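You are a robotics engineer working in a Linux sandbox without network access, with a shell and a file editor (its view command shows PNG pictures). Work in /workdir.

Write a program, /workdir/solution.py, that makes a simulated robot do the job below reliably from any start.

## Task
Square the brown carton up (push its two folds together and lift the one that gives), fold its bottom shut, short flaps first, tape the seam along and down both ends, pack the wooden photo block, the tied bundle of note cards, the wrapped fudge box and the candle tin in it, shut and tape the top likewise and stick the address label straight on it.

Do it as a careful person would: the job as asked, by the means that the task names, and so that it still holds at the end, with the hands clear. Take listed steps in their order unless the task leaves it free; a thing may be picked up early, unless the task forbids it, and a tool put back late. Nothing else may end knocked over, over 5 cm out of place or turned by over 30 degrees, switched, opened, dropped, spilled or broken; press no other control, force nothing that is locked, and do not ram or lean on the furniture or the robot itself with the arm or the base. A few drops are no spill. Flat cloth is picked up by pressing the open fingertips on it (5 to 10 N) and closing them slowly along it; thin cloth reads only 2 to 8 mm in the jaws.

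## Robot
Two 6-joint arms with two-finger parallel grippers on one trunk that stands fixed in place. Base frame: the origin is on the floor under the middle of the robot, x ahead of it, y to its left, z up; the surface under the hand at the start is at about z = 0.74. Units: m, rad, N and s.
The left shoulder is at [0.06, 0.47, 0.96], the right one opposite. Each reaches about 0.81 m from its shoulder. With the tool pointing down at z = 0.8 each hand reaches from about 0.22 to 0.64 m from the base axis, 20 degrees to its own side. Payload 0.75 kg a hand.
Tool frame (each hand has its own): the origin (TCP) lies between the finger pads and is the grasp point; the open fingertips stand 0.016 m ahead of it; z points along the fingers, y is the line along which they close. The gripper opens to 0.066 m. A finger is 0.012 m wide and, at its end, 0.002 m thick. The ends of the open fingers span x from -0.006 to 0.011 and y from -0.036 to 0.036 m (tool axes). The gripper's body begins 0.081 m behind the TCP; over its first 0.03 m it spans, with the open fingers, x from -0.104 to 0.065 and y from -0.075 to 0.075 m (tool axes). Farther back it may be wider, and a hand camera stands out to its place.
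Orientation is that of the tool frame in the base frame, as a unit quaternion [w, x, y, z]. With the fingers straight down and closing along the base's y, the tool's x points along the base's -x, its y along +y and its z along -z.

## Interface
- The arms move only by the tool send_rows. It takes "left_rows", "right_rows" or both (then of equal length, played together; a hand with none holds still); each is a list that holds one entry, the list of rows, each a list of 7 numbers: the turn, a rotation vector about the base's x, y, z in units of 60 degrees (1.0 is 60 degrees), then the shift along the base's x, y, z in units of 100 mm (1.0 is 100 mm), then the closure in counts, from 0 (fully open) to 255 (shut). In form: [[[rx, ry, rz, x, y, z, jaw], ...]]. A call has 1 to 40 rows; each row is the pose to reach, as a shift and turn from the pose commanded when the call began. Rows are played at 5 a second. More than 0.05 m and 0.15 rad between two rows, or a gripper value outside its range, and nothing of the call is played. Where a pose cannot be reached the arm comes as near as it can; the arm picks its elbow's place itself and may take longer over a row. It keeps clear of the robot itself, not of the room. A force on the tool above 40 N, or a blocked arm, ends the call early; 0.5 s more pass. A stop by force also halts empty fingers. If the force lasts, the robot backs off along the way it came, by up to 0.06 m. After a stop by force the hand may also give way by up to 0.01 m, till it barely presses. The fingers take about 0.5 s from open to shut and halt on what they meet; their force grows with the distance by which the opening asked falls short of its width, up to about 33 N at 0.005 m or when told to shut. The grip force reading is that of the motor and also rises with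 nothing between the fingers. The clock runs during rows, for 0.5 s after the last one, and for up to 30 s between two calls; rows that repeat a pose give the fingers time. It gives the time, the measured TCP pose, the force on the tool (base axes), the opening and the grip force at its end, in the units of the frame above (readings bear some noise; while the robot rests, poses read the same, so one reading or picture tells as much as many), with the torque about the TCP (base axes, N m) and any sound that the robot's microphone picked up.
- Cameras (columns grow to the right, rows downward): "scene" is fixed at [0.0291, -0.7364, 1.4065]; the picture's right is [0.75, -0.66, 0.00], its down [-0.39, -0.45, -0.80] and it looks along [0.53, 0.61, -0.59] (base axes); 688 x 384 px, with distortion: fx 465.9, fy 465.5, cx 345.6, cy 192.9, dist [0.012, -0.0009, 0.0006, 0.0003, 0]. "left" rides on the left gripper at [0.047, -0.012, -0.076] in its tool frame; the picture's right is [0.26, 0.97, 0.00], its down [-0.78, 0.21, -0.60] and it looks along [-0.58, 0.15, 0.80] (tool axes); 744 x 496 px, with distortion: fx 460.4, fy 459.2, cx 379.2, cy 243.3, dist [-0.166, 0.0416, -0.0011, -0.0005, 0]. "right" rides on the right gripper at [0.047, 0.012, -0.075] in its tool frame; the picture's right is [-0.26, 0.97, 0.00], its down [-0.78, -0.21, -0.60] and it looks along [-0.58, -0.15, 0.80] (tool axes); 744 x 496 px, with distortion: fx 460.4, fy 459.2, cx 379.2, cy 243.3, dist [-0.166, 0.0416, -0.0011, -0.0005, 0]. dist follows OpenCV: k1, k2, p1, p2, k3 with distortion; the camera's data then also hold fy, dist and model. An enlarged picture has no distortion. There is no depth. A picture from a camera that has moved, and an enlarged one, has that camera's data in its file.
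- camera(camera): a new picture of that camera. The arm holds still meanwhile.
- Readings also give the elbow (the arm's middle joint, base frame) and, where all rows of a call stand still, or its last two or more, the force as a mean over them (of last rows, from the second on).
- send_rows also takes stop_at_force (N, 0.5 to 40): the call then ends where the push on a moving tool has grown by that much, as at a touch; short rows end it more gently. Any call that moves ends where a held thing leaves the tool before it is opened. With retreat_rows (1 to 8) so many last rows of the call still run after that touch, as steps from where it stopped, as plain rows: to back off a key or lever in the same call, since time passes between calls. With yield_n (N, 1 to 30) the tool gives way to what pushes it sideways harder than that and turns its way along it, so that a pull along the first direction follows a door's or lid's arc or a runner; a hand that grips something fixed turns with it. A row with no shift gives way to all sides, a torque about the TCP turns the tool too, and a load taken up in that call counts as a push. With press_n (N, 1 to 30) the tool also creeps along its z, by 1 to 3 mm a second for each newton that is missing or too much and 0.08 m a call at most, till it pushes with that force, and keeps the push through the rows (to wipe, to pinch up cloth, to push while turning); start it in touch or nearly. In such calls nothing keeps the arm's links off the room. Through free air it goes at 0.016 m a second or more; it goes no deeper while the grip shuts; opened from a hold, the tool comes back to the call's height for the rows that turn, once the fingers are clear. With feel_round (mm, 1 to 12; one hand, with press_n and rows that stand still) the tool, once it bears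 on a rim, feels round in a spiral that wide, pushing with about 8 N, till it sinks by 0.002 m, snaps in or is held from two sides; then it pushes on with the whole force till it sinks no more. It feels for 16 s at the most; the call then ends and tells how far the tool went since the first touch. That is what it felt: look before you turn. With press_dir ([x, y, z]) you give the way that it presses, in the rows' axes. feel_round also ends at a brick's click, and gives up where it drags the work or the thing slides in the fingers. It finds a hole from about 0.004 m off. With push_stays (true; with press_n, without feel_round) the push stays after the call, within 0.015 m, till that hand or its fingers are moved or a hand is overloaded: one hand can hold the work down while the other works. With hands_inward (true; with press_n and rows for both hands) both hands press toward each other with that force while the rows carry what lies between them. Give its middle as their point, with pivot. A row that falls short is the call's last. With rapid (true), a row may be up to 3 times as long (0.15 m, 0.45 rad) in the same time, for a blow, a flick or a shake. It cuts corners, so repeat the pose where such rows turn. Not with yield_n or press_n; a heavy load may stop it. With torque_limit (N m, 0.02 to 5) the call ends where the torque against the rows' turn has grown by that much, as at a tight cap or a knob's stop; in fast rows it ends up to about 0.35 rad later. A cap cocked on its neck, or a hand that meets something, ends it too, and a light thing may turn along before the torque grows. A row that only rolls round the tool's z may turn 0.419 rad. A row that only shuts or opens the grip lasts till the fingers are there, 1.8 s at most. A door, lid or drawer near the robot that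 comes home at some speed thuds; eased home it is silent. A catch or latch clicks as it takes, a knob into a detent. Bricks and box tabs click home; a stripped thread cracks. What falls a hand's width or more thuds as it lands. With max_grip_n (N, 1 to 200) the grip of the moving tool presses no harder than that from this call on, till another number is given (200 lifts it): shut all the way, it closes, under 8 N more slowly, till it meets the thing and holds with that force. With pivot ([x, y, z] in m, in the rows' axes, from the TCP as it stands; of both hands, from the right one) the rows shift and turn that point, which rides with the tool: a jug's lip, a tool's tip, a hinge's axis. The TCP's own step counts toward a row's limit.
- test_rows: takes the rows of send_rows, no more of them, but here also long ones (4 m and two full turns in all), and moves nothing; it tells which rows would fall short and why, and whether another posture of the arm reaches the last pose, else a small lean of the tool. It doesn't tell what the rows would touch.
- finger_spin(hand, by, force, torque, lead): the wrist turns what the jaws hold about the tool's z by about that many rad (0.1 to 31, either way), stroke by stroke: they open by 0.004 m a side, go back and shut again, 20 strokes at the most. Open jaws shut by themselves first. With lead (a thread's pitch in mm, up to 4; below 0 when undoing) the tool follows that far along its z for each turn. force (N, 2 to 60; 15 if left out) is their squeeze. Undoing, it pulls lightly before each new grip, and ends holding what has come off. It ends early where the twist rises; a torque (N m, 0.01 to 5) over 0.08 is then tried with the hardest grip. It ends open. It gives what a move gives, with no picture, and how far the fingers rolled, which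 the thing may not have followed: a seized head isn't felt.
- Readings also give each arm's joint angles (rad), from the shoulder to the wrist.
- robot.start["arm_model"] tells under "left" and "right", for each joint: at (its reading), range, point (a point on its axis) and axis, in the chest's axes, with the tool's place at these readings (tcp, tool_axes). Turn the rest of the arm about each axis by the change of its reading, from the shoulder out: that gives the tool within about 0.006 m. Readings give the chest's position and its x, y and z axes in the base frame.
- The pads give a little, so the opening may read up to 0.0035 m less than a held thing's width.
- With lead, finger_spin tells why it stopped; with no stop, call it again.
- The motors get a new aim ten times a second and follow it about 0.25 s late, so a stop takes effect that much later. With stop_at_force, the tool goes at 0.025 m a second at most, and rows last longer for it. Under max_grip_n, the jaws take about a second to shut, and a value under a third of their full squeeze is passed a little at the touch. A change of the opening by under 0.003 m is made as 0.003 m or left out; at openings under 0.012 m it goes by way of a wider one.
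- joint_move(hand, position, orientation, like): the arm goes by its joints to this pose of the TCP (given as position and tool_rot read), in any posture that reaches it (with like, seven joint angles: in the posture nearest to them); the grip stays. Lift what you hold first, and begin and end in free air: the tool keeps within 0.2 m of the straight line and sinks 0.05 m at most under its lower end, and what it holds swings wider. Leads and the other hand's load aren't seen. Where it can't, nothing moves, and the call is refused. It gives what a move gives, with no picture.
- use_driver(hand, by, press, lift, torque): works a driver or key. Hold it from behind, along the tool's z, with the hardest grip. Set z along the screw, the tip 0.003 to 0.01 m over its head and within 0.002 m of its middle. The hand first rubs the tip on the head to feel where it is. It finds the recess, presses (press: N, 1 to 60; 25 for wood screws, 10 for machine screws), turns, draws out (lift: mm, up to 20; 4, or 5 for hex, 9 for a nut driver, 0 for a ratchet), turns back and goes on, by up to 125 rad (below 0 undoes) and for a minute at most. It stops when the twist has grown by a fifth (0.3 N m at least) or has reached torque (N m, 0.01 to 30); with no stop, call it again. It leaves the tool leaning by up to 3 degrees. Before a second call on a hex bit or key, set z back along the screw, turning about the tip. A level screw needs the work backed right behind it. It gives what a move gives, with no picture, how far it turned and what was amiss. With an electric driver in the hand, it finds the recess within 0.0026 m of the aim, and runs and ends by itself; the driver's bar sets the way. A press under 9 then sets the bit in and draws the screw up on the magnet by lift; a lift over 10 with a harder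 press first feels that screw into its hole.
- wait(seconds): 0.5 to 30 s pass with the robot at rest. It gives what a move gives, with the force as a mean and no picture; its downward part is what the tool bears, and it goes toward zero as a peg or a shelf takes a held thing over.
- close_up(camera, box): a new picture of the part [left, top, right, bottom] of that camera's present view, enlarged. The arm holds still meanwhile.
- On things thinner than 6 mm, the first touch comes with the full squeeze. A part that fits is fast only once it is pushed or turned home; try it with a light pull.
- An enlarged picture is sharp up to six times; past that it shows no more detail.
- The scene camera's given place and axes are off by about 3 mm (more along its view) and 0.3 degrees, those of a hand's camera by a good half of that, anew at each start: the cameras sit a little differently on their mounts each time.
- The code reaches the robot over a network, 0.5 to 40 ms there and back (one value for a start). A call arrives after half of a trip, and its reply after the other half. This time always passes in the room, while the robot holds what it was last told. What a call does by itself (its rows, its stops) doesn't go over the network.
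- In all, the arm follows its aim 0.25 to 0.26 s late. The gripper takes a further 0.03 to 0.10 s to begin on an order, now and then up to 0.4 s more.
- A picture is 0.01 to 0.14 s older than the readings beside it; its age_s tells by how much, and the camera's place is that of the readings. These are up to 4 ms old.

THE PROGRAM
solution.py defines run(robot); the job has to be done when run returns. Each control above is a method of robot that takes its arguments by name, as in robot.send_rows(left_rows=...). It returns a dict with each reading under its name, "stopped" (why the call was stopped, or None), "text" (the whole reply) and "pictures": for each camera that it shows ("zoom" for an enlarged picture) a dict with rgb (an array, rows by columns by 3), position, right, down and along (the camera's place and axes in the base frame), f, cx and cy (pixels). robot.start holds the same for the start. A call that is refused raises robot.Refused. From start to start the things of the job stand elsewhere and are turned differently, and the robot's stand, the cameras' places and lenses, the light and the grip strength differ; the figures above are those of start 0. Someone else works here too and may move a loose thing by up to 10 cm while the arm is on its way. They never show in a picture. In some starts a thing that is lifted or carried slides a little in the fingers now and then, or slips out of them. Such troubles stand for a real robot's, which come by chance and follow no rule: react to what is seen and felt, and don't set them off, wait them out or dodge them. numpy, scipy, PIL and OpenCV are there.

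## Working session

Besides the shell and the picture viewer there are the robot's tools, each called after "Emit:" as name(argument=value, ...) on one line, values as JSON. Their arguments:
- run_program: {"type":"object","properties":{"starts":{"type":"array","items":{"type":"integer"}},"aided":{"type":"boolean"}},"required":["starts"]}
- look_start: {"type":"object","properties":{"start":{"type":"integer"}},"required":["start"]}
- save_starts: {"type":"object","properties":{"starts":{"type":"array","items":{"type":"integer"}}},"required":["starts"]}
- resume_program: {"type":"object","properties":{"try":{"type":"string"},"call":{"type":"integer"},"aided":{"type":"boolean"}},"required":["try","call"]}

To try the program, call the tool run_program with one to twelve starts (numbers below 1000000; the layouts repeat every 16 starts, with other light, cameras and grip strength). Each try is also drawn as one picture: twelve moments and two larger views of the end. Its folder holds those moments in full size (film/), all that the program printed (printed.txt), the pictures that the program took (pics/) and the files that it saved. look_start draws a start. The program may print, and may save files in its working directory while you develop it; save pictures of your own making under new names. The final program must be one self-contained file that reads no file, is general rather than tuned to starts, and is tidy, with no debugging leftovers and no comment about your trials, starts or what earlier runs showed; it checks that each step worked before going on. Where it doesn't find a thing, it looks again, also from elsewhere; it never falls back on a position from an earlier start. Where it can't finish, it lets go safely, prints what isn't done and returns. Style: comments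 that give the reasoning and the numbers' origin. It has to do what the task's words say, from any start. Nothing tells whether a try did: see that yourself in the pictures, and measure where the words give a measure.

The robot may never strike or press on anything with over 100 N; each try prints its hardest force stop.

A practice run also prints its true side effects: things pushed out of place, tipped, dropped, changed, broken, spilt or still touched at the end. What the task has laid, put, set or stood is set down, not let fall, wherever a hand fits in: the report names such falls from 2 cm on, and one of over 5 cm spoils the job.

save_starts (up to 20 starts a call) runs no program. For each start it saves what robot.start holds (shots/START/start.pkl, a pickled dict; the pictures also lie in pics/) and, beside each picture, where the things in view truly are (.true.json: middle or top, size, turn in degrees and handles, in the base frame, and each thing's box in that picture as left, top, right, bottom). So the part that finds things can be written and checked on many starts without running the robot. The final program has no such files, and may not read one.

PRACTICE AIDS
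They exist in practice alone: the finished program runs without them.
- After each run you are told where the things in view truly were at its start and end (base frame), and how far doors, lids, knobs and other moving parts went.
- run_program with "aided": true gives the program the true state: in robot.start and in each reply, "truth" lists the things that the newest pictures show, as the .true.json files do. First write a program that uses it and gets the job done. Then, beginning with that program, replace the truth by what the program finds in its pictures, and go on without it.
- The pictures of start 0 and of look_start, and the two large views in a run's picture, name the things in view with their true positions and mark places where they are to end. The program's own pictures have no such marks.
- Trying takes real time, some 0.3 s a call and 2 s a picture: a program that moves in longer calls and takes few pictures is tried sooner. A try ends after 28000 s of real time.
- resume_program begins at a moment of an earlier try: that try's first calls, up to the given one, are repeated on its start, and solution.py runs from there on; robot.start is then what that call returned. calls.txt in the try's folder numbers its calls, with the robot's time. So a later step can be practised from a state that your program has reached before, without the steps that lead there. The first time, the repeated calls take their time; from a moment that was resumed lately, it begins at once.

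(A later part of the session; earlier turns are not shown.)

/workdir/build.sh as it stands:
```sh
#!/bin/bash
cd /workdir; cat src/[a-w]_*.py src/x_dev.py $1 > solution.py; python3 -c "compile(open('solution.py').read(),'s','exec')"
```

```bash
cd /workdir; cat src/k_tape.py; cat src/w_main.py; cat src/x_dev.py
```

```text
ROLLER = vec(0, 0, GUN_AXIS)
GUN_GRIP = at_tip(vec(-0.185, 0.031, GUN_AXIS - 0.017), aim(-Z, -Y))  # on the handle, as near the roll as there is room
GUN_LOAD = 0.6
HANDLE = 0.022

# The roller's way in the box's axes: x, height over the top, the gun's slant, and the face that it presses on. Its
# radius is 0.012 m. A stop is given twice where a face is first met. On the far wall the slant keeps the blade off the
# tape; it bites at about -42 degrees, and with the roller any lower the roll would meet the box's edge before that.
FACES = {None: 0 * X, "near": -X, "top": -Z, "far": X}
UP_AND_HALFWAY = [(0.14, -0.055, 25, None), (0.1155, -0.055, 25, "near"), (0.1155, -0.055, 25, "near"),
                  (0.1155, -0.03, 25, "near"), (0.1155, -0.002, 25, "near"), (0.116, 0.022, 25, None),
                  (0.095, 0.022, 20, None), (0.095, 0.012, 20, "top"), (0.095, 0.012, 20, "top"),
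                  (0.06, 0.012, 10, "top"), (0.03, 0.012, 3, "top")]
ACROSS_AND_DOWN = [(-0.01, 0.012, -12, "top"), (-0.05, 0.012, -31, "top"), (-0.094, 0.012, -55, "top"),
                   (-0.124, 0.013, -58, None), (-0.124, -0.004, -58, None), (-0.1155, -0.004, -58, "far"),
                   (-0.1155, -0.004, -58, "far"), (-0.1155, -0.028, -58, "far"), (-0.1155, -0.053, -56, "far")]
CUTTING = [(-0.1155, z, slant, "far") for z in (-0.051, -0.042) for slant in range(-50, -29, 4)]
AWAY = [(-0.14, -0.05, -38, None), (-0.16, 0.04, -15, None), (-0.05, 0.09, 0, None)]
ROLLER_PUSH = 6  # the tape takes from about 4 N on
READY = (0.2, -0.04, 0)


def gun_at(box, x, z, slant, *_):
    """The gun's pose with its roller over the seam's line. At no slant the handle points straight up."""
    u = -vec(math.sin(slant * DEG), 0, math.cos(slant * DEG))
    return box.T @ pose((x, 0, box.top + z), np.column_stack([u, cross(-Y, u), -Y])) @ pose(-ROLLER)


def holding_seam(box, z):
    """The left hand's open fingers press both long flaps down, at the end that is taped last."""
    return box.T @ hand_at((-0.06, 0, box.top + z), -20, 0, Y)


def holding_margin(box, x, z):
    """The left hand presses beside the tape's track, leaning out of the gun's way."""
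    return box.T @ hand_at((x, 0.057, box.top + z), -15, 40, vec(-1, -0.3, 0))


def gun_sweep(bench, poses):
    return Sweep((Hand(bench.right, G @ GUN_GRIP, HANDLE, True) for G in poses),
                 (part.moved(G) for G in poses for part in bench.gun.parts))


def taping_sweep(bench, box):
    holds = [holding_seam(box, 0), holding_seam(box, 0.07), holding_margin(box, -0.04, 0), holding_margin(box, -0.13, 0.05)]
    return Sweep(Hand(bench.left, T, OPEN) for T in holds) + gun_sweep(
        bench, [gun_at(box, *stop) for stop in [READY] + UP_AND_HALFWAY[::2] + ACROSS_AND_DOWN[::2] + CUTTING[5:6] + AWAY])


def raising(lying, ready, x, y, roll):
    """The gun's poses from lying to hanging ready; x, y is where the grip is while the gun is tipped up.

    Held level, it would twist in the fingers, so its nose stays on the table until it hangs steeply. It is first
    swung to point left, and the hand rolls a little, as that is the way which the wrist's range allows.
    """
    grip, yaw, poses = apply(lying, GUN_GRIP[:3, 3]), place_of(lying)[2], []
    for s in np.linspace(0, 1, 25):
        up = max(0, (s - 0.3) / 0.7)
        R = (rot_z(np.interp(s, (0, 0.3, 1), (yaw, 0.45 * yaw + 55 * DEG, 100 * DEG))) @ rot_y(up * 63 * DEG) @
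             rot_x(-roll * DEG * max(0, 1 - 2 * up)))
        p = grip + vec(x - grip[0], y - grip[1], 0) * min(1, 2 * s) - R @ GUN_GRIP[:3, 3]
        if up:
            p[2] = TABLE - 0.008 * R[2, 0]
        poses.append(pose(p, R))
    a, b = apply(poses[-1], GUN_GRIP[:3, 3]), apply(ready, GUN_GRIP[:3, 3])
    turn = math.atan2(ready[1, 2], ready[0, 2]) % (2 * math.pi) - 100 * DEG
    for s in np.linspace(0, 1, 25)[1:]:
        R = rot_z(100 * DEG + turn * s) @ rot_y((63 + 27 * min(1, 2 * s)) * DEG)
        poses.append(pose(a + (b - a) * s + 0.04 * math.sin(math.pi * s) * Z - R @ GUN_GRIP[:3, 3], R))
    return poses


def plan_raising(bench, box):
    arm, ready = bench.right, gun_at(box, *READY)
    solids = [solid.grown(-0.005) for solid in bench.fixtures(bench.gun)] + box.solids

    def merit(option):
        poses = raising(bench.gun.T, ready, *option)
        first = arm.chain.ik(poses[0] @ GUN_GRIP, True)
        # The forearm's roll starts near its limit, which has to be the one that it then turns away from.
        return -1 if first is None or first[3] < 0 else gun_sweep(bench, poses[:8] + poses[8::3]).merit(solids, ease=0.06)

    options = [(abs(x - 0.42) + abs(y + 0.48) + roll / 50, (x, y, roll))
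               for x in (0.38, 0.42) for y in (-0.48, -0.52, -0.57) for roll in (5, 7.5, 10, 13, 16)]
    return choose(options, merit, "raising the tape gun")


def take_gun(bench):
    gun, arm, box = bench.gun, bench.right, bench.box
    bench.confirm(gun, bench.view([arm], gun, apply(gun.T, (-0.14, 0.04, 0.03)), vec(-0.15, 0, 1), 0.33))
    way = raising(gun.T, gun_at(box, *READY), *plan_raising(bench, box))
    make_room(bench, gun_sweep(bench, way[::2]))
    T = way[0] @ GUN_GRIP
    bench.travel(arm, shifted(T, 0.07 * Z), flip=True, jaw=OPEN)
    bench.settle(arm)
    bench.go(arm, T, step=0.012)
    if arm.lag[2] < 0.006:
        bench.grip(arm, SHUT, max_grip_n=200)
    if abs(arm.width - HANDLE) > 0.005:
        bench.grip(arm, OPEN)
        bench.shift(arm, 0.08 * Z)
        raise Failed("the fingers miss the tape gun's handle")
    bench.hold(arm, gun, GUN_GRIP, 0)
    bench.gun_way = way
    move_gun(bench, range(1, len(way)))


def move_gun(bench, stations):
    """Along a part of the gun's way. The hand bears none of the weight at first, then some, then all."""
    arm = bench.right
    for share, group in itertools.groupby(stations, lambda k: (k >= 8) + (k >= 25)):
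        arm.load = GUN_LOAD * share / 2
        bench.play({arm: [bench.gun_way[k] @ arm.grasp for k in group]})
        bench.check_grip(arm)


def return_gun(bench):
    """Lay the gun back where it was, by the way it came."""
    arm, way = bench.right, bench.gun_way
    bench.travel(arm, way[-1] @ arm.grasp, flip=True)
    move_gun(bench, range(len(way) - 2, -1, -1))
    bench.release(arm, OPEN)
    bench.shift(arm, 0.08 * Z, step=0.015)
    bench.park(arm)


def roll_tape(bench, stops, misses):
    """`misses` tells for each face how far beyond its model the roller comes to rest; it is learnt on the way."""
    arm, box = bench.right, bench.box
    roller = arm.push_at = apply(inv(arm.grasp), ROLLER)
    for x, z, slant, face in stops:
        way = box.T[:3, :3] @ FACES[face]
        arm.push = ROLLER_PUSH * way
        bench.go(arm, shifted(gun_at(box, x, z, slant), misses[face] * way) @ arm.grasp, step=0.008)
        bench.check_grip(arm)
        beyond = (apply(arm.pose, roller) - apply(arm.goal, roller)) @ way
        misses[face] = np.clip(misses[face] + 0.8 * beyond, -0.008, 0.02)


def lay_tape(bench):
    """The left hand holds the flaps shut while the right one rolls tape up one end, along the seam and down the other."""
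    left, box, misses = bench.left, bench.box, dict.fromkeys(FACES, 0.0)
    bench.see_box(arms=[left])
    bench.travel(left, holding_seam(box, 0.07), jaw=OPEN)
    left.push = -14 * Z
    bench.go(left, holding_seam(box, 0.002), step=0.006)
    box.flaps[:] = 90 * DEG
    roll_tape(bench, UP_AND_HALFWAY, misses)
    # The tape now keeps the flaps down. The left hand makes way, but still has to hold the box against the tape's pull.
    left.push = np.zeros(3)
    bench.go(left, holding_seam(box, 0.03), shifted(holding_seam(box, 0.05), box.T[:3, :3] @ vec(-0.07, 0.03, 0)))
    bench.swing(left, holding_margin(box, -0.13, 0.05))
    bench.go(left, holding_margin(box, -0.04, 0.03), jaw=SHUT)
    left.push = -14 * Z
    bench.go(left, holding_margin(box, -0.04, 0.002), step=0.008)
    roll_tape(bench, ACROSS_AND_DOWN, misses)
    for stop in CUTTING:
        roll_tape(bench, [stop], misses)
        if "snap" in bench.heard:
            break
    roll_tape(bench, AWAY[:2], misses)
    left.push = np.zeros(3)
    bench.shift(left, box.T[:3, :3] @ vec(0, 0.04, 0.04))
    bench.park(left)
    roll_tape(bench, AWAY[2:], misses)
    box.taped = True


def check_tape(bench):
    """Tape has to show on both sides of the seam all along it, and down to 0.04 m under the top on both ends."""
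    box = bench.box
    pictures = bench.see_box()
    parts = {"seam": patch(-0.09, 0.09, -0.006, 0.006, box.top, 10, 2)}
    for arm, side, name in zip(bench.arms, (-1, 1), ("far end", "near end")):
        parts[name] = vec(*[(side * (LONG + CARD / 2), y, box.top - z) for y in (-0.006, 0.006) for z in (0.015, 0.028, 0.04)])
        way = box.T[:3, :3] @ vec(1.3 * side, -0.3, 1)
        pictures.append(bench.view([arm], box, apply(box.T, parts[name].mean(0)), way, 0.3))
    for name, points in parts.items():
        taped = False
        for picture in pictures:
            # The tape's colour is up to three times as deep as that of the card on either side; less where it glares.
            rows = apply(box.T, [points + y * Y for y in (0, -0.048, 0.048)])
            uv, seen = picture.pixels(rows)
            depth = np.linalg.norm(sample(picture.chroma, uv), axis=2)
            hidden = box.solids[0].grown(-0.001).hides(picture.eye, rows[0])
            taped = taped | (seen.all(0) & ~hidden & (depth[0] > 1.15 * depth[1:].max(0)))
        if taped.mean() < 0.8:
            raise Failed(f"the tape isn't on the {name}")


def tape_once(bench):
    make_room(bench, taping_sweep(bench, bench.box))
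    bench.park(bench.left)
    bench.attempt(take_gun)
    lay_tape(bench)
    return_gun(bench)
    check_tape(bench)


def tape_seam(bench):
    bench.attempt(tape_once, tries=2)


def closing_sweep(bench, box):
    return (flap_sweep(bench, box, on_short_flap, (-18, 90, 155)) + flap_sweep(bench, box, on_long_flap, (-15, 90)) +
            taping_sweep(bench, box))


def work_sweep(bench, place):
    """Both hands work on the box at this place, bottom up and upright."""
    upright = Box(place, RIM_UPRIGHT, (0, 0, -60, -60))
    return (closing_sweep(bench, Box(place, RIM_BOTTOM_UP)) + closing_sweep(bench, upright) +
            flap_sweep(bench, upright, in_long_flap, (12, -105)) + flap_sweep(bench, upright, on_long_flap, (-75,)))


def plan_spots(bench):
    """Choose where the carton is to be for each step: within reach, and as far right as that and the gun allow."""
    fixtures = bench.fixtures()

    def overhang(place):
        return max(0, bench.front - apply(on_table(*place), outline(LONG, WIDE, 0))[:, 0].min())

    def for_work(place):
        merit = work_sweep(bench, place).merit(bench.fixtures(bench.gun))
        try:
            return merit if merit <= 0 or plan_raising(bench, Box(place, RIM_BOTTOM_UP, (90, 90, 50, 50))) else 0
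        except Failed:
            return 0

    def grid(xs, ys, yaws, cost):
        return [(cost(x, y, yaw) + 5 * overhang(place), place)
                for x in xs for y in ys for yaw in yaws for place in [vec(x, y, yaw * DEG)] if overhang(place) < 0.045]

    xs = np.arange(0.345, 0.44, 0.015)
    y_work = np.clip(bench.gun.place[1] + 0.45, -0.1, 0)
    spots = bench.spots = {"flat": choose_flat_spot(bench)}
    spots["work"] = choose(grid(xs, np.arange(-0.12, 0.05, 0.02), (-60, -50, -40), lambda x, y, yaw: 2 * abs(y - y_work) + abs(yaw + 50) / 100 + abs(x - 0.375)),
                           for_work, "working on the box")
    spots["turn"] = choose(grid(xs, np.arange(-0.2, 0.01, 0.02), (-90,), lambda x, y, yaw: abs(y - spots["work"][1] + 0.04) + abs(x - 0.4)),
                           lambda place: min(turning_sweep(bench, place).merit(fixtures), caging_merit(bench, Box(place, RIM_BOTTOM_UP))),
                           "turning the box over")
    spots["pack"] = choose(grid(xs, np.arange(-0.27, -0.05, 0.02), (-90, -70, -50), lambda x, y, yaw: 2 * (y + 0.27) + abs(yaw + 50) / 200 + abs(x - 0.39)),
                           lambda place: packing_sweep(bench, Box(place, RIM_UPRIGHT, (0, 0, -60, -60))).merit(fixtures), "packing")
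    stations = [box_in_stance(standing_up(spots["flat"])[-2]).T, on_table(*spots["work"]), on_table(*spots["turn"])]
    moves = Sweep([], [FOOT.moved(F) for a, b in zip(stations, stations[1:]) for F in line(a, b, 0.04, 0.2)] +
                  [block(-0.13, 0.13, -0.17, 0.17, 0, 0.01).moved(on_table(*spots["pack"]))])  # a hand must get at the wares
    sweeps = squaring_sweep(bench, spots["flat"]), work_sweep(bench, spots["work"]), turning_sweep(bench, spots["turn"]), moves
    bench.wanted = np.concatenate([sweep.low for sweep in sweeps])


def bring_to_work(bench):
    bench.attempt(pull_box, bench.spots["work"])
    make_room(bench, closing_sweep(bench, bench.box))


def shut_flaps(bench):
    bench.attempt(fold_short_flaps)
    bench.attempt(fold_long_flaps)


STEPS = [("finding the things", [survey, touch_table, plan_spots]),
         ("squaring the carton", [clear_table, square_up]),
         ("folding its bottom shut", [bring_to_work, shut_flaps]),
         ("taping the bottom", [tape_seam]),
         ("packing", [turn_over, open_up, pack_all]),
         ("shutting the top", [bring_to_work, shut_flaps]),
         ("taping the top", [tape_seam]),
         ("sticking the label on", [stick_label, Bench.park])]


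def run(robot):
    bench = Bench(robot)
    for k, (_, actions) in enumerate(STEPS):
        try:
            for action in actions:
                action(bench)
        except (Failed, robot.Refused) as why:
            print(f"Stopped, as {why}. Not done: {', '.join(name for name, _ in STEPS[k:])}.")
            return


import pickle, builtins, os, time, traceback, sys
np.set_printoptions(suppress=True,precision=4,linewidth=200)
_LOG=open('out.txt','w')
def print(*a): builtins.print(*a,file=_LOG,flush=True)
RESUME=None; STOP=99; main=None; SPY=True
_D=None
class _P(pickle.Pickler):
    def persistent_id(s,o): return o.__name__ if isinstance(o,type) and globals().get(o.__name__) is o and o.__module__=='<run_path>' else None
class _U(pickle.Unpickler):
    def persistent_load(s,n): return globals()[n]
def where(n=2):
    f=sys._getframe(1); names=[]
    while f:
        c=f.f_code.co_name
        if c not in('call','play','go','both','shift','grip','swing','look','placed','attempt','where','check','accept','_accept','_baccept','recover','travel','run','picture') and not c.startswith(('<','_')) and f.f_code.co_filename==where.__code__.co_filename: names.append(c)
        f=f.f_back
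    return '<'.join(names[:n])
TRUE={'photo block':'wooden photo block','note cards':'tied bundle of note cards','fudge box':'wrapped fudge box','candle tin':'candle tin','tape gun':'red tape gun','address label':'address label'}
def true_place(d,name):
    t=d.truth.get(TRUE.get(name))
    if name=='box':
        t=d.truth.get('brown carton inside')
        return t and vec(*t['top'][:2],t['yaw']*DEG)
    if not t: return None
    T=pose(t['centre'],rot_z(t['yaw']*DEG))
    if name=='tape gun': T=T@pose((0.1455,-0.0475,0))
    if name=='address label': T=T@pose(R=rot_z(math.pi/2))
    return place_of(T)
def _err(name,p):
    t=true_place(_D,name)
    return '' if t is None else f' err {np.round((p[:2]-t[:2])*1e3,1)} {wrap(p[2]-t[2],math.pi)/DEG:.1f}'
def flapstate(d):
    return ' '.join(''.join(w[0] for w in k[13:].replace(' flap','').split())+f"={t['now']:.0f}" for k,t in sorted(d.truth.items()) if 'now' in t and 'carton' in k and abs(t['now'])>1.5 and k[13:] not in('back wall','right wall'))
_ta,_ba=Thing.accept,Box.accept
def _accept(s,fit,colour):
    ok=_ta(s,fit,colour); print(f'[{_D.n}]   {"saw" if ok else "NOT"} {s.name} {np.round(fit.p*(1,1,1/DEG),3)} sup {fit.support:.2f} col {colour:.2f}{_err(s.name,fit.p)} @{where(3)}'); return ok
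def _baccept(s,fit):
    ok=_ba(s,fit); print(f'[{_D.n}]   {"saw" if ok else "NOT"} box {np.round(fit.p[:2],3)} {np.round(fit.p[2:]/DEG)} sup {fit.support:.2f}{_err("box",fit.p)} | {flapstate(_D)} @{where(3)}'); return ok
Thing.accept,Box.accept=_accept,_baccept
class Dev(Bench):
    def __init__(s,robot):
        s.n=0; s.truth={}; s.now={}; s.log=[]; s.last=robot.start; s.mem={}; s.k=0; s.t=0; s.said=None
        Bench.__init__(s,robot); s.note(robot.start)
    def note(s,r):
        if r.get('truth'): s.now={t['name']:t for t in r['truth']}; s.truth.update(s.now)
    def call(s,name,**kw):
        s.n+=1
        try: r=Bench.call(s,name,**kw)
        except s.robot.Refused as e: print(f'[{s.n}] REFUSED {name} {e} @{where()}'); raise
        s.last=r; s.note(r)
        ex=[l for l in r['text'].split('\n') if not l.startswith(('left_','right_','chest','time','left joints','right joints','stops so far'))]
        if ex and name not in('camera','close_up'):
            key=(ex[0][:10],where())
            if key!=s.said or 'snap' in ex[0]: print(f'[{s.n}] !',[e[:260] for e in ex],'@',where())
            s.said=key
        if 'time' in r: s.t=r['time']
        s.log.append((s.n,name,where(3),{k:v for k,v in kw.items() if 'rows' not in k},[(a.pose,a.goal,a.force,a.width) for a in s.arms],r.get('truth')))
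        return r
    def recover(s,why): print(f'[{s.n}] RETRY: {why}'); Bench.recover(s,why)
    def hold(s,arm,thing,*a): print(f'[{s.n}]   {arm.side} holds {thing.name} w={arm.width}'); Bench.hold(s,arm,thing,*a)
    def placed(s,view,source):
        v=Bench.placed(s,view,source); d=dict(v.__dict__); d['arm']=source and source.side; d['truth']=s.now; d['mount']=source and source.mount
        d['hands']=[(a.q.copy(),a.width) for a in s.arms]; d['where']=where(3); d['poses']=[a.pose for a in s.arms]
        d['box']=s.box and (s.box.state,s.box.rim); d['grey']=source and s.grey.get(source.side); d['table']=TABLE
        d['rgb']=cv2.imencode('.png',v.rgb)[1]; os.makedirs('views',exist_ok=True); pickle.dump(d,open(f'views/{s.n:04d}.pkl','wb')); return v
    def show(s,a,tag='',F=np.eye(4)):
        e=rotvec(a.pose[:3,:3]@a.goal[:3,:3].T)/DEG
        print(f"[{s.n}] {tag} {a.side[0]} tip={np.round(apply(inv(F),a.tip),4)} lag={np.round(a.lag@F[:3,:3]*1000,1)} rot={np.round(e,1)} F={np.round(a.force@F[:3,:3],1)} w={a.width}")
    def mark(s,name):
        st={k:v for k,v in s.__dict__.items() if k not in('robot','log','last')}
        os.makedirs('marks',exist_ok=True); f=open(f'marks/{name}.pkl','wb'); _P(f).dump(st); f.close(); print('== mark',name,'call',s.n,'t',round(s.t))
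    def spy(s,tag=''):
        v=s.look(None); t=true_place(s,'box'); print(f'[{s.n}] spy',tag,t is not None and np.round(t*(1,1,1/DEG),3),flapstate(s)); return v
def upgrade(d):
    for old,new in zip(d.wares+[d.flat,d.gun,d.label],wares()+[flat_carton(),tape_gun(),address_label()]):
        place=old.place; old.__dict__.update(new.__dict__); old.place=place
def steps(d,stop=99):
    acts=[a for _,acts in STEPS for a in acts]
    while d.k<min(stop,len(acts)):
        t0=time.process_time(); a=acts[d.k]; a(d); d.k+=1
        if a is plan_spots: print('   ',{k:np.round(np.multiply(v,(1,1,1/DEG,1/DEG)[:len(v)]),3).tolist() for k,v in d.spots.items()},d.front,d.edge)
        if SPY and d.k>3: d.spy()
        print(f'   {a.__name__} done, cpu {time.process_time()-t0:.0f}'); d.mark(d.k)
def run(robot):
    global _D
    if RESUME:
        c=[_U(open(f'/workdir/runs/{r}/marks/{m}.pkl','rb')).load() for r,m in (RESUME if isinstance(RESUME,list) else [RESUME])]
        d=Dev.__new__(Dev); d.__dict__.update(min(c,key=lambda st:abs(st['t']-robot.start.get('time',0))+1e3*np.linalg.norm(st['left'].read[:3,3]-robot.start.get('left_position',0)))); d.robot=robot; d.log=[]; d.last=robot.start; d.said=None
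        if d.box and not hasattr(d.box,'taped'): d.box.taped=False
        upgrade(d)
    else: d=Dev(robot)
    _D=d
    try:
        if main: main(d,d.left,d.right)
        else: steps(d,STOP)
        print('END')
    except Exception as e: print(f'[{d.n}] FAILED',repr(e),[f'{f.name}:{f.lineno}' for f in traceback.extract_tb(e.__traceback__)][2:])
    finally: pickle.dump(d.log,open('log.pkl','wb'))
```

```bash
cd /workdir; ./build.sh
```

```text
(no output)
```

Emit:
run_program(starts=[32,33,34,35,36,37,38,39,40,41,42,44], aided=true)

```text
start 32: the program ran to its end; ended at 79 s after 36 calls; force stops 0; side effects: none; picture: runs/081_start32/film.png
truly, at the start (base frame, m): brown carton middle [0.433, -0.187, 0.742], turned -98.0 degrees; wooden photo block middle [0.381, 0.142, 0.752], turned -179.0 degrees; brown carton inside top [0.391, -0.181, 0.813], turned -98.0 degrees; tied bundle of note cards middle [0.4, 0.017, 0.75], turned -112.0 degrees; wrapped fudge box middle [0.485, 0.18, 0.757], turned 86.0 degrees; candle tin middle [0.301, -0.026, 0.757], turned -81.0 degrees; address label middle [0.538, 0.02, 0.815], turned -74.0 degrees; brown carton back bottom flap middle [0.33, -0.313, 0.751], turned to 0.0 degrees (shut 90.0, open 0.0); label feeder middle [0.563, 0.027, 0.777], turned -74.0 degrees; brown carton front bottom flap middle [0.35, -0.175, 0.742], turned to 0.0 degrees (shut 90.0, open 0.0); brown carton left bottom flap middle [0.358, -0.146, 0.748], turned to 0.0 degrees (shut 90.0, open 0.0); brown carton back wall middle [0.413, -0.325, 0.751], turned to 178.0 degrees (shut 90.0, open 0.0); brown carton right bottom flap middle [0.33, -0.344, 0.744], turned to -0.0 degrees (shut 90.0, open 0.0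); brown carton left wall middle [0.437, -0.157, 0.748], turned to 2.0 degrees (shut 90.0, open 0.0); brown carton right wall middle [0.409, -0.355, 0.744], turned to 2.0 degrees (shut 90.0, open 0.0); brown carton back top flap middle [0.496, -0.337, 0.751], turned to 0.0 degrees (shut 90.0, open 0.0)
truly, at the end (base frame, m): brown carton middle [0.433, -0.187, 0.742], turned -98.0 degrees; brown carton inside top [0.391, -0.181, 0.813], turned -98.0 degrees; wrapped fudge box middle [0.485, 0.18, 0.757], turned 86.0 degrees; address label middle [0.538, 0.02, 0.815], turned -74.0 degrees; red tape gun middle [0.49, -0.591, 0.769], turned -4.0 degrees; brown carton right bottom flap middle [0.33, -0.344, 0.744], turned to -0.0 degrees (shut 90.0, open 0.0); brown carton right wall middle [0.409, -0.355, 0.744], turned to 2.0 degrees (shut 90.0, open 0.0); brown carton back bottom flap middle [0.33, -0.313, 0.751], turned to 0.0 degrees (shut 90.0, open 0.0); brown carton back wall middle [0.413, -0.325, 0.751], turned to 178.0 degrees (shut 90.0, open 0.0); brown carton right top flap middle [0.488, -0.367, 0.744], turned to -0.0 degrees (shut 90.0, open 0.0)
truly, parts that move: brown carton back bottom flap turns from 90 (shut) to 0 (open) degrees: 0 at the start, 0 to 0 on the way, 0 at the end; brown carton front bottom flap turns from 90 (shut) to 0 (open) degrees: 0 at the start, 0 to 0 on the way, 0 at the end; brown carton left bottom flap turns from 90 (shut) to 0 (open) degrees: 0 at the start, 0 to 0 on the way, 0 at the end; brown carton back wall turns from 90 (shut) to 0 (open) degrees: 178 at the start, 178 to 178 on the way, 178 at the end; brown carton right bottom flap turns from 90 (shut) to 0 (open) degrees: -0 at the start, -0 to -0 on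 the way, -0 at the end; brown carton left wall turns from 90 (shut) to 0 (open) degrees: 2 at the start, 2 to 2 on the way, 2 at the end; brown carton right wall turns from 90 (shut) to 0 (open) degrees: 2 at the start, 2 to 2 on the way, 2 at the end; brown carton back top flap turns from 90 (shut) to 0 (open) degrees: 0 at the start, 0 to 0 on the way, 0 at the end

start 33: the program ran to its end; ended at 80 s after 36 calls; force stops 0; side effects: none; picture: runs/081_start33/film.png
truly, at the start (base frame, m): brown carton middle [0.437, -0.073, 0.742], turned -117.0 degrees; wooden photo block middle [0.345, 0.162, 0.752], turned 94.0 degrees; brown carton inside top [0.4, -0.054, 0.813], turned -117.0 degrees; tied bundle of note cards middle [0.431, 0.299, 0.75], turned 155.0 degrees; wrapped fudge box middle [0.306, 0.262, 0.757], turned 103.0 degrees; candle tin middle [0.455, 0.133, 0.757], turned -135.0 degrees; address label middle [0.566, 0.227, 0.815], turned -75.0 degrees; brown carton back bottom flap middle [0.299, -0.16, 0.751], turned to 0.0 degrees (shut 90.0, open 0.0); brown carton back wall middle [0.374, -0.198, 0.751], turned to 178.0 degrees (shut 90.0, open 0.0); brown carton right bottom flap middle [0.289, -0.189, 0.744], turned to -0.0 degrees (shut 90.0, open 0.0); brown carton front bottom flap middle [0.362, -0.036, 0.742], turned to 0.0 degrees (shut 90.0, open 0.0); brown carton left bottom flap middle [0.379, -0.01, 0.748], turned to 0.0 degrees (shut 90.0, open 0.0); brown carton right wall middle [0.36, -0.225, 0.744], turned to 2.0 degrees (shut 90.0, open 0.0); brown carton left wall middle [0.451, -0.046, 0.748], turned to 2.0 degrees (shut 90.0, open 0.0); brown carton back top flap middle [0.449, -0.236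, 0.751], turned to 0.0 degrees (shut 90.0, open 0.0); brown carton right top flap middle [0.432, -0.261, 0.744], turned to -0.0 degrees (shut 90.0, open 0.0)
truly, at the end (base frame, m): wooden photo block middle [0.345, 0.162, 0.752], turned 94.0 degrees; brown carton inside top [0.4, -0.054, 0.813], turned -117.0 degrees; tied bundle of note cards middle [0.431, 0.299, 0.75], turned 155.0 degrees; wrapped fudge box middle [0.306, 0.262, 0.757], turned 103.0 degrees; candle tin middle [0.455, 0.133, 0.757], turned -135.0 degrees; address label middle [0.566, 0.227, 0.815], turned -75.0 degrees; red tape gun middle [0.455, -0.406, 0.769], turned -5.0 degrees; cardboard base middle [0.484, -0.748, 0.745], turned 121.0 degrees
truly, parts that move: brown carton back bottom flap turns from 90 (shut) to 0 (open) degrees: 0 at the start, 0 to 0 on the way, 0 at the end; brown carton back wall turns from 90 (shut) to 0 (open) degrees: 178 at the start, 178 to 178 on the way, 178 at the end; brown carton right bottom flap turns from 90 (shut) to 0 (open) degrees: -0 at the start, -0 to -0 on the way, -0 at the end; brown carton front bottom flap turns from 90 (shut) to 0 (open) degrees: 0 at the start, 0 to 0 on the way, 0 at the end; brown carton left bottom flap turns from 90 (shut) to 0 (open) degrees: 0 at the start, 0 to 0 on the way, 0 at the end; brown carton right wall turns from 90 (shut) to 0 (open) degrees: 2 at the start, 2 to 2 on the way, 2 at the end; brown carton left wall turns from 90 (shut) to 0 (open) degrees: 2 at the start, 2 to 2 on the way, 2 at the end; brown carton back top flap turns from 90 (shut) to 0 (open) degrees: 0 at the start, 0 to 0 on the way, 0 at the end

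start 34: the program ran to its end; ended at 80 s after 36 calls; force stops 0; side effects: none; picture: runs/081_start34/film.png
truly, at the start (base frame, m): brown carton middle [0.482, -0.1, 0.742], turned -77.0 degrees; wooden photo block middle [0.345, 0.038, 0.752], turned -90.0 degrees; brown carton inside top [0.441, -0.109, 0.813], turned -77.0 degrees; tied bundle of note cards middle [0.474, 0.099, 0.75], turned -127.0 degrees; wrapped fudge box middle [0.369, 0.159, 0.757], turned -38.0 degrees; candle tin middle [0.493, 0.222, 0.757], turned 71.0 degrees; address label middle [0.643, 0.127, 0.815], turned -69.0 degrees; brown carton left bottom flap middle [0.397, -0.089, 0.748], turned to 0.0 degrees (shut 90.0, open 0.0); brown carton front bottom flap middle [0.4, -0.119, 0.742], turned to 0.0 degrees (shut 90.0, open 0.0); brown carton back bottom flap middle [0.432, -0.255, 0.751], turned to 0.0 degrees (shut 90.0, open 0.0); brown carton left wall middle [0.475, -0.07, 0.748], turned to 2.0 degrees (shut 90.0, open 0.0); brown carton right bottom flap middle [0.443, -0.283, 0.744], turned to -0.0 degrees (shut 90.0, open 0.0); brown carton back wall middle [0.514, -0.236, 0.751], turned to 178.0 degrees (shut 90.0, open 0.0); brown carton right wall middle [0.521, -0.265, 0.744], turned to 2.0 degrees (shut 90.0, open 0.0); label feeder middle [0.667, 0.136, 0.777], turned -69.0 degrees; brown carton left top flap middle [0.553, -0.052, 0.748], turned to 0.0 degrees (shut 90.0, open 0.0)
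truly, at the end (base frame, m): brown carton middle [0.482, -0.1, 0.742], turned -77.0 degrees; wooden photo block middle [0.345, 0.038, 0.752], turned -90.0 degrees; brown carton inside top [0.441, -0.109, 0.813], turned -77.0 degrees; tied bundle of note cards middle [0.474, 0.099, 0.75], turned -127.0 degrees; wrapped fudge box middle [0.369, 0.159, 0.757], turned -38.0 degrees; candle tin middle [0.493, 0.222, 0.757], turned 71.0 degrees; address label middle [0.643, 0.127, 0.815], turned -69.0 degrees; red tape gun middle [0.491, -0.485, 0.769], turned 22.0 degrees; cardboard base middle [0.379, -0.861, 0.745], turned 80.0 degrees
truly, parts that move: brown carton left bottom flap turns from 90 (shut) to 0 (open) degrees: 0 at the start, 0 to 0 on the way, 0 at the end; brown carton front bottom flap turns from 90 (shut) to 0 (open) degrees: 0 at the start, 0 to 0 on the way, 0 at the end; brown carton back bottom flap turns from 90 (shut) to 0 (open) degrees: 0 at the start, 0 to 0 on the way, 0 at the end; brown carton left wall turns from 90 (shut) to 0 (open) degrees: 2 at the start, 2 to 2 on the way, 2 at the end; brown carton right bottom flap turns from 90 (shut) to 0 (open) degrees: -0 at the start, -0 to -0 on the way, -0 at the end; brown carton back wall turns from 90 (shut) to 0 (open) degrees: 178 at the start, 178 to 178 on the way, 178 at the end; brown carton right wall turns from 90 (shut) to 0 (open) degrees: 2 at the start, 2 to 2 on the way, 2 at the end; brown carton left top flap turns from 90 (shut) to 0 (open) degrees: 0 at the start, 0 to 0 on the way, 0 at the end

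start 35: the program ran to its end; ended at 79 s after 36 calls; force stops 0; side effects: none; picture: runs/081_start35/film.png
truly, at the start (base frame, m): wooden photo block middle [0.36, -0.028, 0.752], turned -15.0 degrees; brown carton inside top [0.288, -0.248, 0.813], turned -85.0 degrees; tied bundle of note cards middle [0.475, -0.039, 0.75], turned -48.0 degrees; wrapped fudge box middle [0.324, 0.067, 0.757], turned 96.0 degrees; candle tin middle [0.424, 0.082, 0.757], turned 16.0 degrees; address label middle [0.578, -0.054, 0.815], turned -99.0 degrees; brown carton back wall middle [0.342, -0.384, 0.751], turned to 178.0 degrees (shut 90.0, open 0.0); brown carton back bottom flap middle [0.258, -0.391, 0.751], turned to 0.0 degrees (shut 90.0, open 0.0); brown carton left wall middle [0.327, -0.214, 0.748], turned to 2.0 degrees (shut 90.0, open 0.0); brown carton right wall middle [0.344, -0.414, 0.744], turned to 2.0 degrees (shut 90.0, open 0.0); brown carton back top flap middle [0.425, -0.377, 0.751], turned to 0.0 degrees (shut 90.0, open 0.0); brown carton front bottom flap middle [0.246, -0.251, 0.742], turned to 0.0 degrees (shut 90.0, open 0.0); brown carton left bottom flap middle [0.248, -0.221, 0.748], turned to 0.0 degrees (shut 90.0, open 0.0); brown carton right bottom flap middle [0.265, -0.421, 0.744], turned to -0.0 degrees (shut 90.0, open 0.0); brown carton front top flap middle [0.413, -0.237, 0.742], turned to 0.0 degrees (shut 90.0, open 0.0); brown carton left top flap middle [0.407, -0.208, 0.748], turned to 0.0 degrees (shut 90.0, open 0.0)
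truly, at the end (base frame, m): brown carton middle [0.33, -0.244, 0.742], turned -85.0 degrees; wooden photo block middle [0.36, -0.028, 0.752], turned -15.0 degrees; tied bundle of note cards middle [0.475, -0.039, 0.75], turned -48.0 degrees; wrapped fudge box middle [0.324, 0.067, 0.757], turned 96.0 degrees; address label middle [0.578, -0.054, 0.815], turned -99.0 degrees; brown carton right bottom flap middle [0.265, -0.421, 0.744], turned to -0.0 degrees (shut 90.0, open 0.0); brown carton back bottom flap middle [0.258, -0.391, 0.751], turned to 0.0 degrees (shut 90.0, open 0.0); brown carton right wall middle [0.344, -0.414, 0.744], turned to 2.0 degrees (shut 90.0, open 0.0); brown carton back wall middle [0.342, -0.384, 0.751], turned to 178.0 degrees (shut 90.0, open 0.0); brown carton right top flap middle [0.424, -0.407, 0.744], turned to -0.0 degrees (shut 90.0, open 0.0); brown carton back top flap middle [0.425, -0.377, 0.751], turned to 0.0 degrees (shut 90.0, open 0.0); red tape gun middle [0.511, -0.699, 0.769], turned 0.0 degrees
truly, parts that move: brown carton back wall turns from 90 (shut) to 0 (open) degrees: 178 at the start, 178 to 178 on the way, 178 at the end; brown carton back bottom flap turns from 90 (shut) to 0 (open) degrees: 0 at the start, 0 to 0 on the way, 0 at the end; brown carton left wall turns from 90 (shut) to 0 (open) degrees: 2 at the start, 2 to 2 on the way, 2 at the end; brown carton right wall turns from 90 (shut) to 0 (open) degrees: 2 at the start, 2 to 2 on the way, 2 at the end; brown carton back top flap turns from 90 (shut) to 0 (open) degrees: 0 at the start, 0 to 0 on the way, 0 at the end; brown carton front bottom flap turns from 90 (shut) to 0 (open) degrees: 0 at the start, 0 to 0 on the way, 0 at the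 end; brown carton left bottom flap turns from 90 (shut) to 0 (open) degrees: 0 at the start, 0 to 0 on the way, 0 at the end; brown carton right bottom flap turns from 90 (shut) to 0 (open) degrees: -0 at the start, -0 to -0 on the way, -0 at the end

start 36: the program ran to its end; ended at 79 s after 36 calls; force stops 0; side effects: none; picture: runs/081_start36/film.png
truly, at the start (base frame, m): brown carton middle [0.428, -0.221, 0.742], turned -71.0 degrees; wooden photo block middle [0.412, 0.171, 0.752], turned -85.0 degrees; brown carton inside top [0.388, -0.234, 0.813], turned -71.0 degrees; tied bundle of note cards middle [0.368, -0.044, 0.75], turned 19.0 degrees; wrapped fudge box middle [0.339, 0.067, 0.757], turned -98.0 degrees; candle tin middle [0.306, 0.181, 0.757], turned 35.0 degrees; address label middle [0.572, 0.096, 0.815], turned -78.0 degrees; brown carton left bottom flap middle [0.342, -0.218, 0.748], turned to 0.0 degrees (shut 90.0, open 0.0); brown carton front bottom flap middle [0.348, -0.247, 0.742], turned to 0.0 degrees (shut 90.0, open 0.0); brown carton left wall middle [0.418, -0.192, 0.748], turned to 2.0 degrees (shut 90.0, open 0.0); brown carton back bottom flap middle [0.393, -0.38, 0.751], turned to 0.0 degrees (shut 90.0, open 0.0); brown carton back wall middle [0.472, -0.353, 0.751], turned to 178.0 degrees (shut 90.0, open 0.0); brown carton left top flap middle [0.494, -0.167, 0.748], turned to 0.0 degrees (shut 90.0, open 0.0); brown carton front top flap middle [0.507, -0.194, 0.742], turned to 0.0 degrees (shut 90.0, open 0.0); brown carton right bottom flap middle [0.406, -0.407, 0.744], turned to -0.0 degrees (shut 90.0, open 0.0); brown carton right wall middle [0.482, -0.382, 0.744], turned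 to 2.0 degrees (shut 90.0, open 0.0)
truly, at the end (base frame, m): brown carton middle [0.428, -0.221, 0.742], turned -71.0 degrees; wooden photo block middle [0.412, 0.171, 0.752], turned -85.0 degrees; candle tin middle [0.306, 0.181, 0.757], turned 35.0 degrees; address label middle [0.572, 0.096, 0.815], turned -78.0 degrees; brown carton right bottom flap middle [0.406, -0.407, 0.744], turned to -0.0 degrees (shut 90.0, open 0.0); brown carton back bottom flap middle [0.393, -0.38, 0.751], turned to 0.0 degrees (shut 90.0, open 0.0); red tape gun middle [0.503, -0.596, 0.769], turned 6.0 degrees; cardboard base middle [0.374, -0.861, 0.745], turned 76.0 degrees; brown carton right wall middle [0.482, -0.382, 0.744], turned to 2.0 degrees (shut 90.0, open 0.0); brown carton back wall middle [0.472, -0.353, 0.751], turned to 178.0 degrees (shut 90.0, open 0.0)
truly, parts that move: brown carton left bottom flap turns from 90 (shut) to 0 (open) degrees: 0 at the start, 0 to 0 on the way, 0 at the end; brown carton front bottom flap turns from 90 (shut) to 0 (open) degrees: 0 at the start, 0 to 0 on the way, 0 at the end; brown carton left wall turns from 90 (shut) to 0 (open) degrees: 2 at the start, 2 to 2 on the way, 2 at the end; brown carton back bottom flap turns from 90 (shut) to 0 (open) degrees: 0 at the start, 0 to 0 on the way, 0 at the end; brown carton back wall turns from 90 (shut) to 0 (open) degrees: 178 at the start, 178 to 178 on the way, 178 at the end; brown carton left top flap turns from 90 (shut) to 0 (open) degrees: 0 at the start, 0 to 0 on the way, 0 at the end; brown carton front top flap turns from 90 (shut) to 0 (open) degrees: 0 at the start, 0 to 0 on the way, 0 at the end; brown carton right bottom flap turns from 90 (shut) to 0 (open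) degrees: -0 at the start, -0 to -0 on the way, -0 at the end

start 37: the program ran to its end; ended at 81 s after 36 calls; force stops 0; side effects: none; picture: runs/081_start37/film.png
truly, at the start (base frame, m): brown carton middle [0.439, -0.12, 0.742], turned -111.0 degrees; wooden photo block middle [0.341, 0.11, 0.752], turned -27.0 degrees; brown carton inside top [0.4, -0.105, 0.813], turned -111.0 degrees; tied bundle of note cards middle [0.469, 0.076, 0.75], turned -93.0 degrees; wrapped fudge box middle [0.357, 0.246, 0.757], turned -118.0 degrees; candle tin middle [0.545, 0.282, 0.757], turned 92.0 degrees; address label middle [0.57, 0.135, 0.815], turned -103.0 degrees; brown carton front bottom flap middle [0.361, -0.09, 0.742], turned to 0.0 degrees (shut 90.0, open 0.0); brown carton left bottom flap middle [0.375, -0.063, 0.748], turned to 0.0 degrees (shut 90.0, open 0.0); brown carton back bottom flap middle [0.31, -0.22, 0.751], turned to 0.0 degrees (shut 90.0, open 0.0); brown carton left wall middle [0.45, -0.092, 0.748], turned to 2.0 degrees (shut 90.0, open 0.0); brown carton back wall middle [0.388, -0.25, 0.751], turned to 178.0 degrees (shut 90.0, open 0.0); brown carton left top flap middle [0.524, -0.121, 0.748], turned to 0.0 degrees (shut 90.0, open 0.0); brown carton front top flap middle [0.517, -0.151, 0.742], turned to 0.0 degrees (shut 90.0, open 0.0); brown carton back top flap middle [0.466, -0.281, 0.751], turned to 0.0 degrees (shut 90.0, open 0.0); label feeder middle [0.595, 0.129, 0.777], turned -103.0 degrees
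truly, at the end (base frame, m): brown carton middle [0.439, -0.12, 0.742], turned -111.0 degrees; brown carton inside top [0.4, -0.105, 0.813], turned -111.0 degrees; tied bundle of note cards middle [0.469, 0.076, 0.75], turned -93.0 degrees; wrapped fudge box middle [0.357, 0.246, 0.757], turned -118.0 degrees; candle tin middle [0.545, 0.282, 0.757], turned 92.0 degrees; address label middle [0.57, 0.135, 0.815], turned -103.0 degrees; cardboard base middle [0.271, -0.75, 0.745], turned 97.0 degrees; red tape gun middle [0.478, -0.487, 0.769], turned 4.0 degrees; brown carton right wall middle [0.377, -0.279, 0.744], turned to 2.0 degrees (shut 90.0, open 0.0)
truly, parts that move: brown carton front bottom flap turns from 90 (shut) to 0 (open) degrees: 0 at the start, 0 to 0 on the way, 0 at the end; brown carton left bottom flap turns from 90 (shut) to 0 (open) degrees: 0 at the start, 0 to 0 on the way, 0 at the end; brown carton back bottom flap turns from 90 (shut) to 0 (open) degrees: 0 at the start, 0 to 0 on the way, 0 at the end; brown carton left wall turns from 90 (shut) to 0 (open) degrees: 2 at the start, 2 to 2 on the way, 2 at the end; brown carton back wall turns from 90 (shut) to 0 (open) degrees: 178 at the start, 178 to 178 on the way, 178 at the end; brown carton left top flap turns from 90 (shut) to 0 (open) degrees: 0 at the start, 0 to 0 on the way, 0 at the end; brown carton front top flap turns from 90 (shut) to 0 (open) degrees: 0 at the start, 0 to 0 on the way, 0 at the end; brown carton back top flap turns from 90 (shut) to 0 (open) degrees: 0 at the start, 0 to 0 on the way, 0 at the end

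start 38: the program ran to its end; ended at 80 s after 36 calls; force stops 0; side effects: none; picture: runs/081_start38/film.png
truly, at the start (base frame, m): brown carton middle [0.457, -0.231, 0.742], turned -92.0 degrees; wooden photo block middle [0.394, -0.049, 0.752], turned -76.0 degrees; brown carton inside top [0.415, -0.23, 0.813], turned -92.0 degrees; tied bundle of note cards middle [0.498, -0.07, 0.75], turned 76.0 degrees; wrapped fudge box middle [0.428, 0.193, 0.757], turned -26.0 degrees; candle tin middle [0.486, 0.056, 0.757], turned 142.0 degrees; address label middle [0.628, 0.062, 0.815], turned -85.0 degrees; brown carton left bottom flap middle [0.378, -0.198, 0.748], turned to 0.0 degrees (shut 90.0, open 0.0); brown carton front bottom flap middle [0.373, -0.228, 0.742], turned to 0.0 degrees (shut 90.0, open 0.0); brown carton left wall middle [0.458, -0.201, 0.748], turned to 2.0 degrees (shut 90.0, open 0.0); brown carton back bottom flap middle [0.368, -0.368, 0.751], turned to 0.0 degrees (shut 90.0, open 0.0); brown carton back wall middle [0.451, -0.371, 0.751], turned to 178.0 degrees (shut 90.0, open 0.0); brown carton left top flap middle [0.538, -0.204, 0.748], turned to 0.0 degrees (shut 90.0, open 0.0); brown carton front top flap middle [0.541, -0.235, 0.742], turned to 0.0 degrees (shut 90.0, open 0.0); brown carton back top flap middle [0.535, -0.374, 0.751], turned to 0.0 degrees (shut 90.0, open 0.0); label feeder middle [0.654, 0.064, 0.777], turned -85.0 degrees
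truly, at the end (base frame, m): brown carton middle [0.457, -0.231, 0.742], turned -92.0 degrees; wooden photo block middle [0.394, -0.049, 0.752], turned -76.0 degrees; brown carton inside top [0.415, -0.23, 0.813], turned -92.0 degrees; tied bundle of note cards middle [0.498, -0.07, 0.75], turned 76.0 degrees; wrapped fudge box middle [0.428, 0.193, 0.757], turned -26.0 degrees; candle tin middle [0.486, 0.056, 0.757], turned 142.0 degrees; address label middle [0.628, 0.062, 0.815], turned -85.0 degrees; brown carton right bottom flap middle [0.37, -0.398, 0.744], turned to -0.0 degrees (shut 90.0, open 0.0); brown carton back bottom flap middle [0.368, -0.368, 0.751], turned to 0.0 degrees (shut 90.0, open 0.0); red tape gun middle [0.522, -0.609, 0.769], turned 0.0 degrees; brown carton right wall middle [0.45, -0.402, 0.744], turned to 2.0 degrees (shut 90.0, open 0.0); brown carton back wall middle [0.451, -0.371, 0.751], turned to 178.0 degrees (shut 90.0, open 0.0); brown carton right top flap middle [0.53, -0.404, 0.744], turned to -0.0 degrees (shut 90.0, open 0.0)
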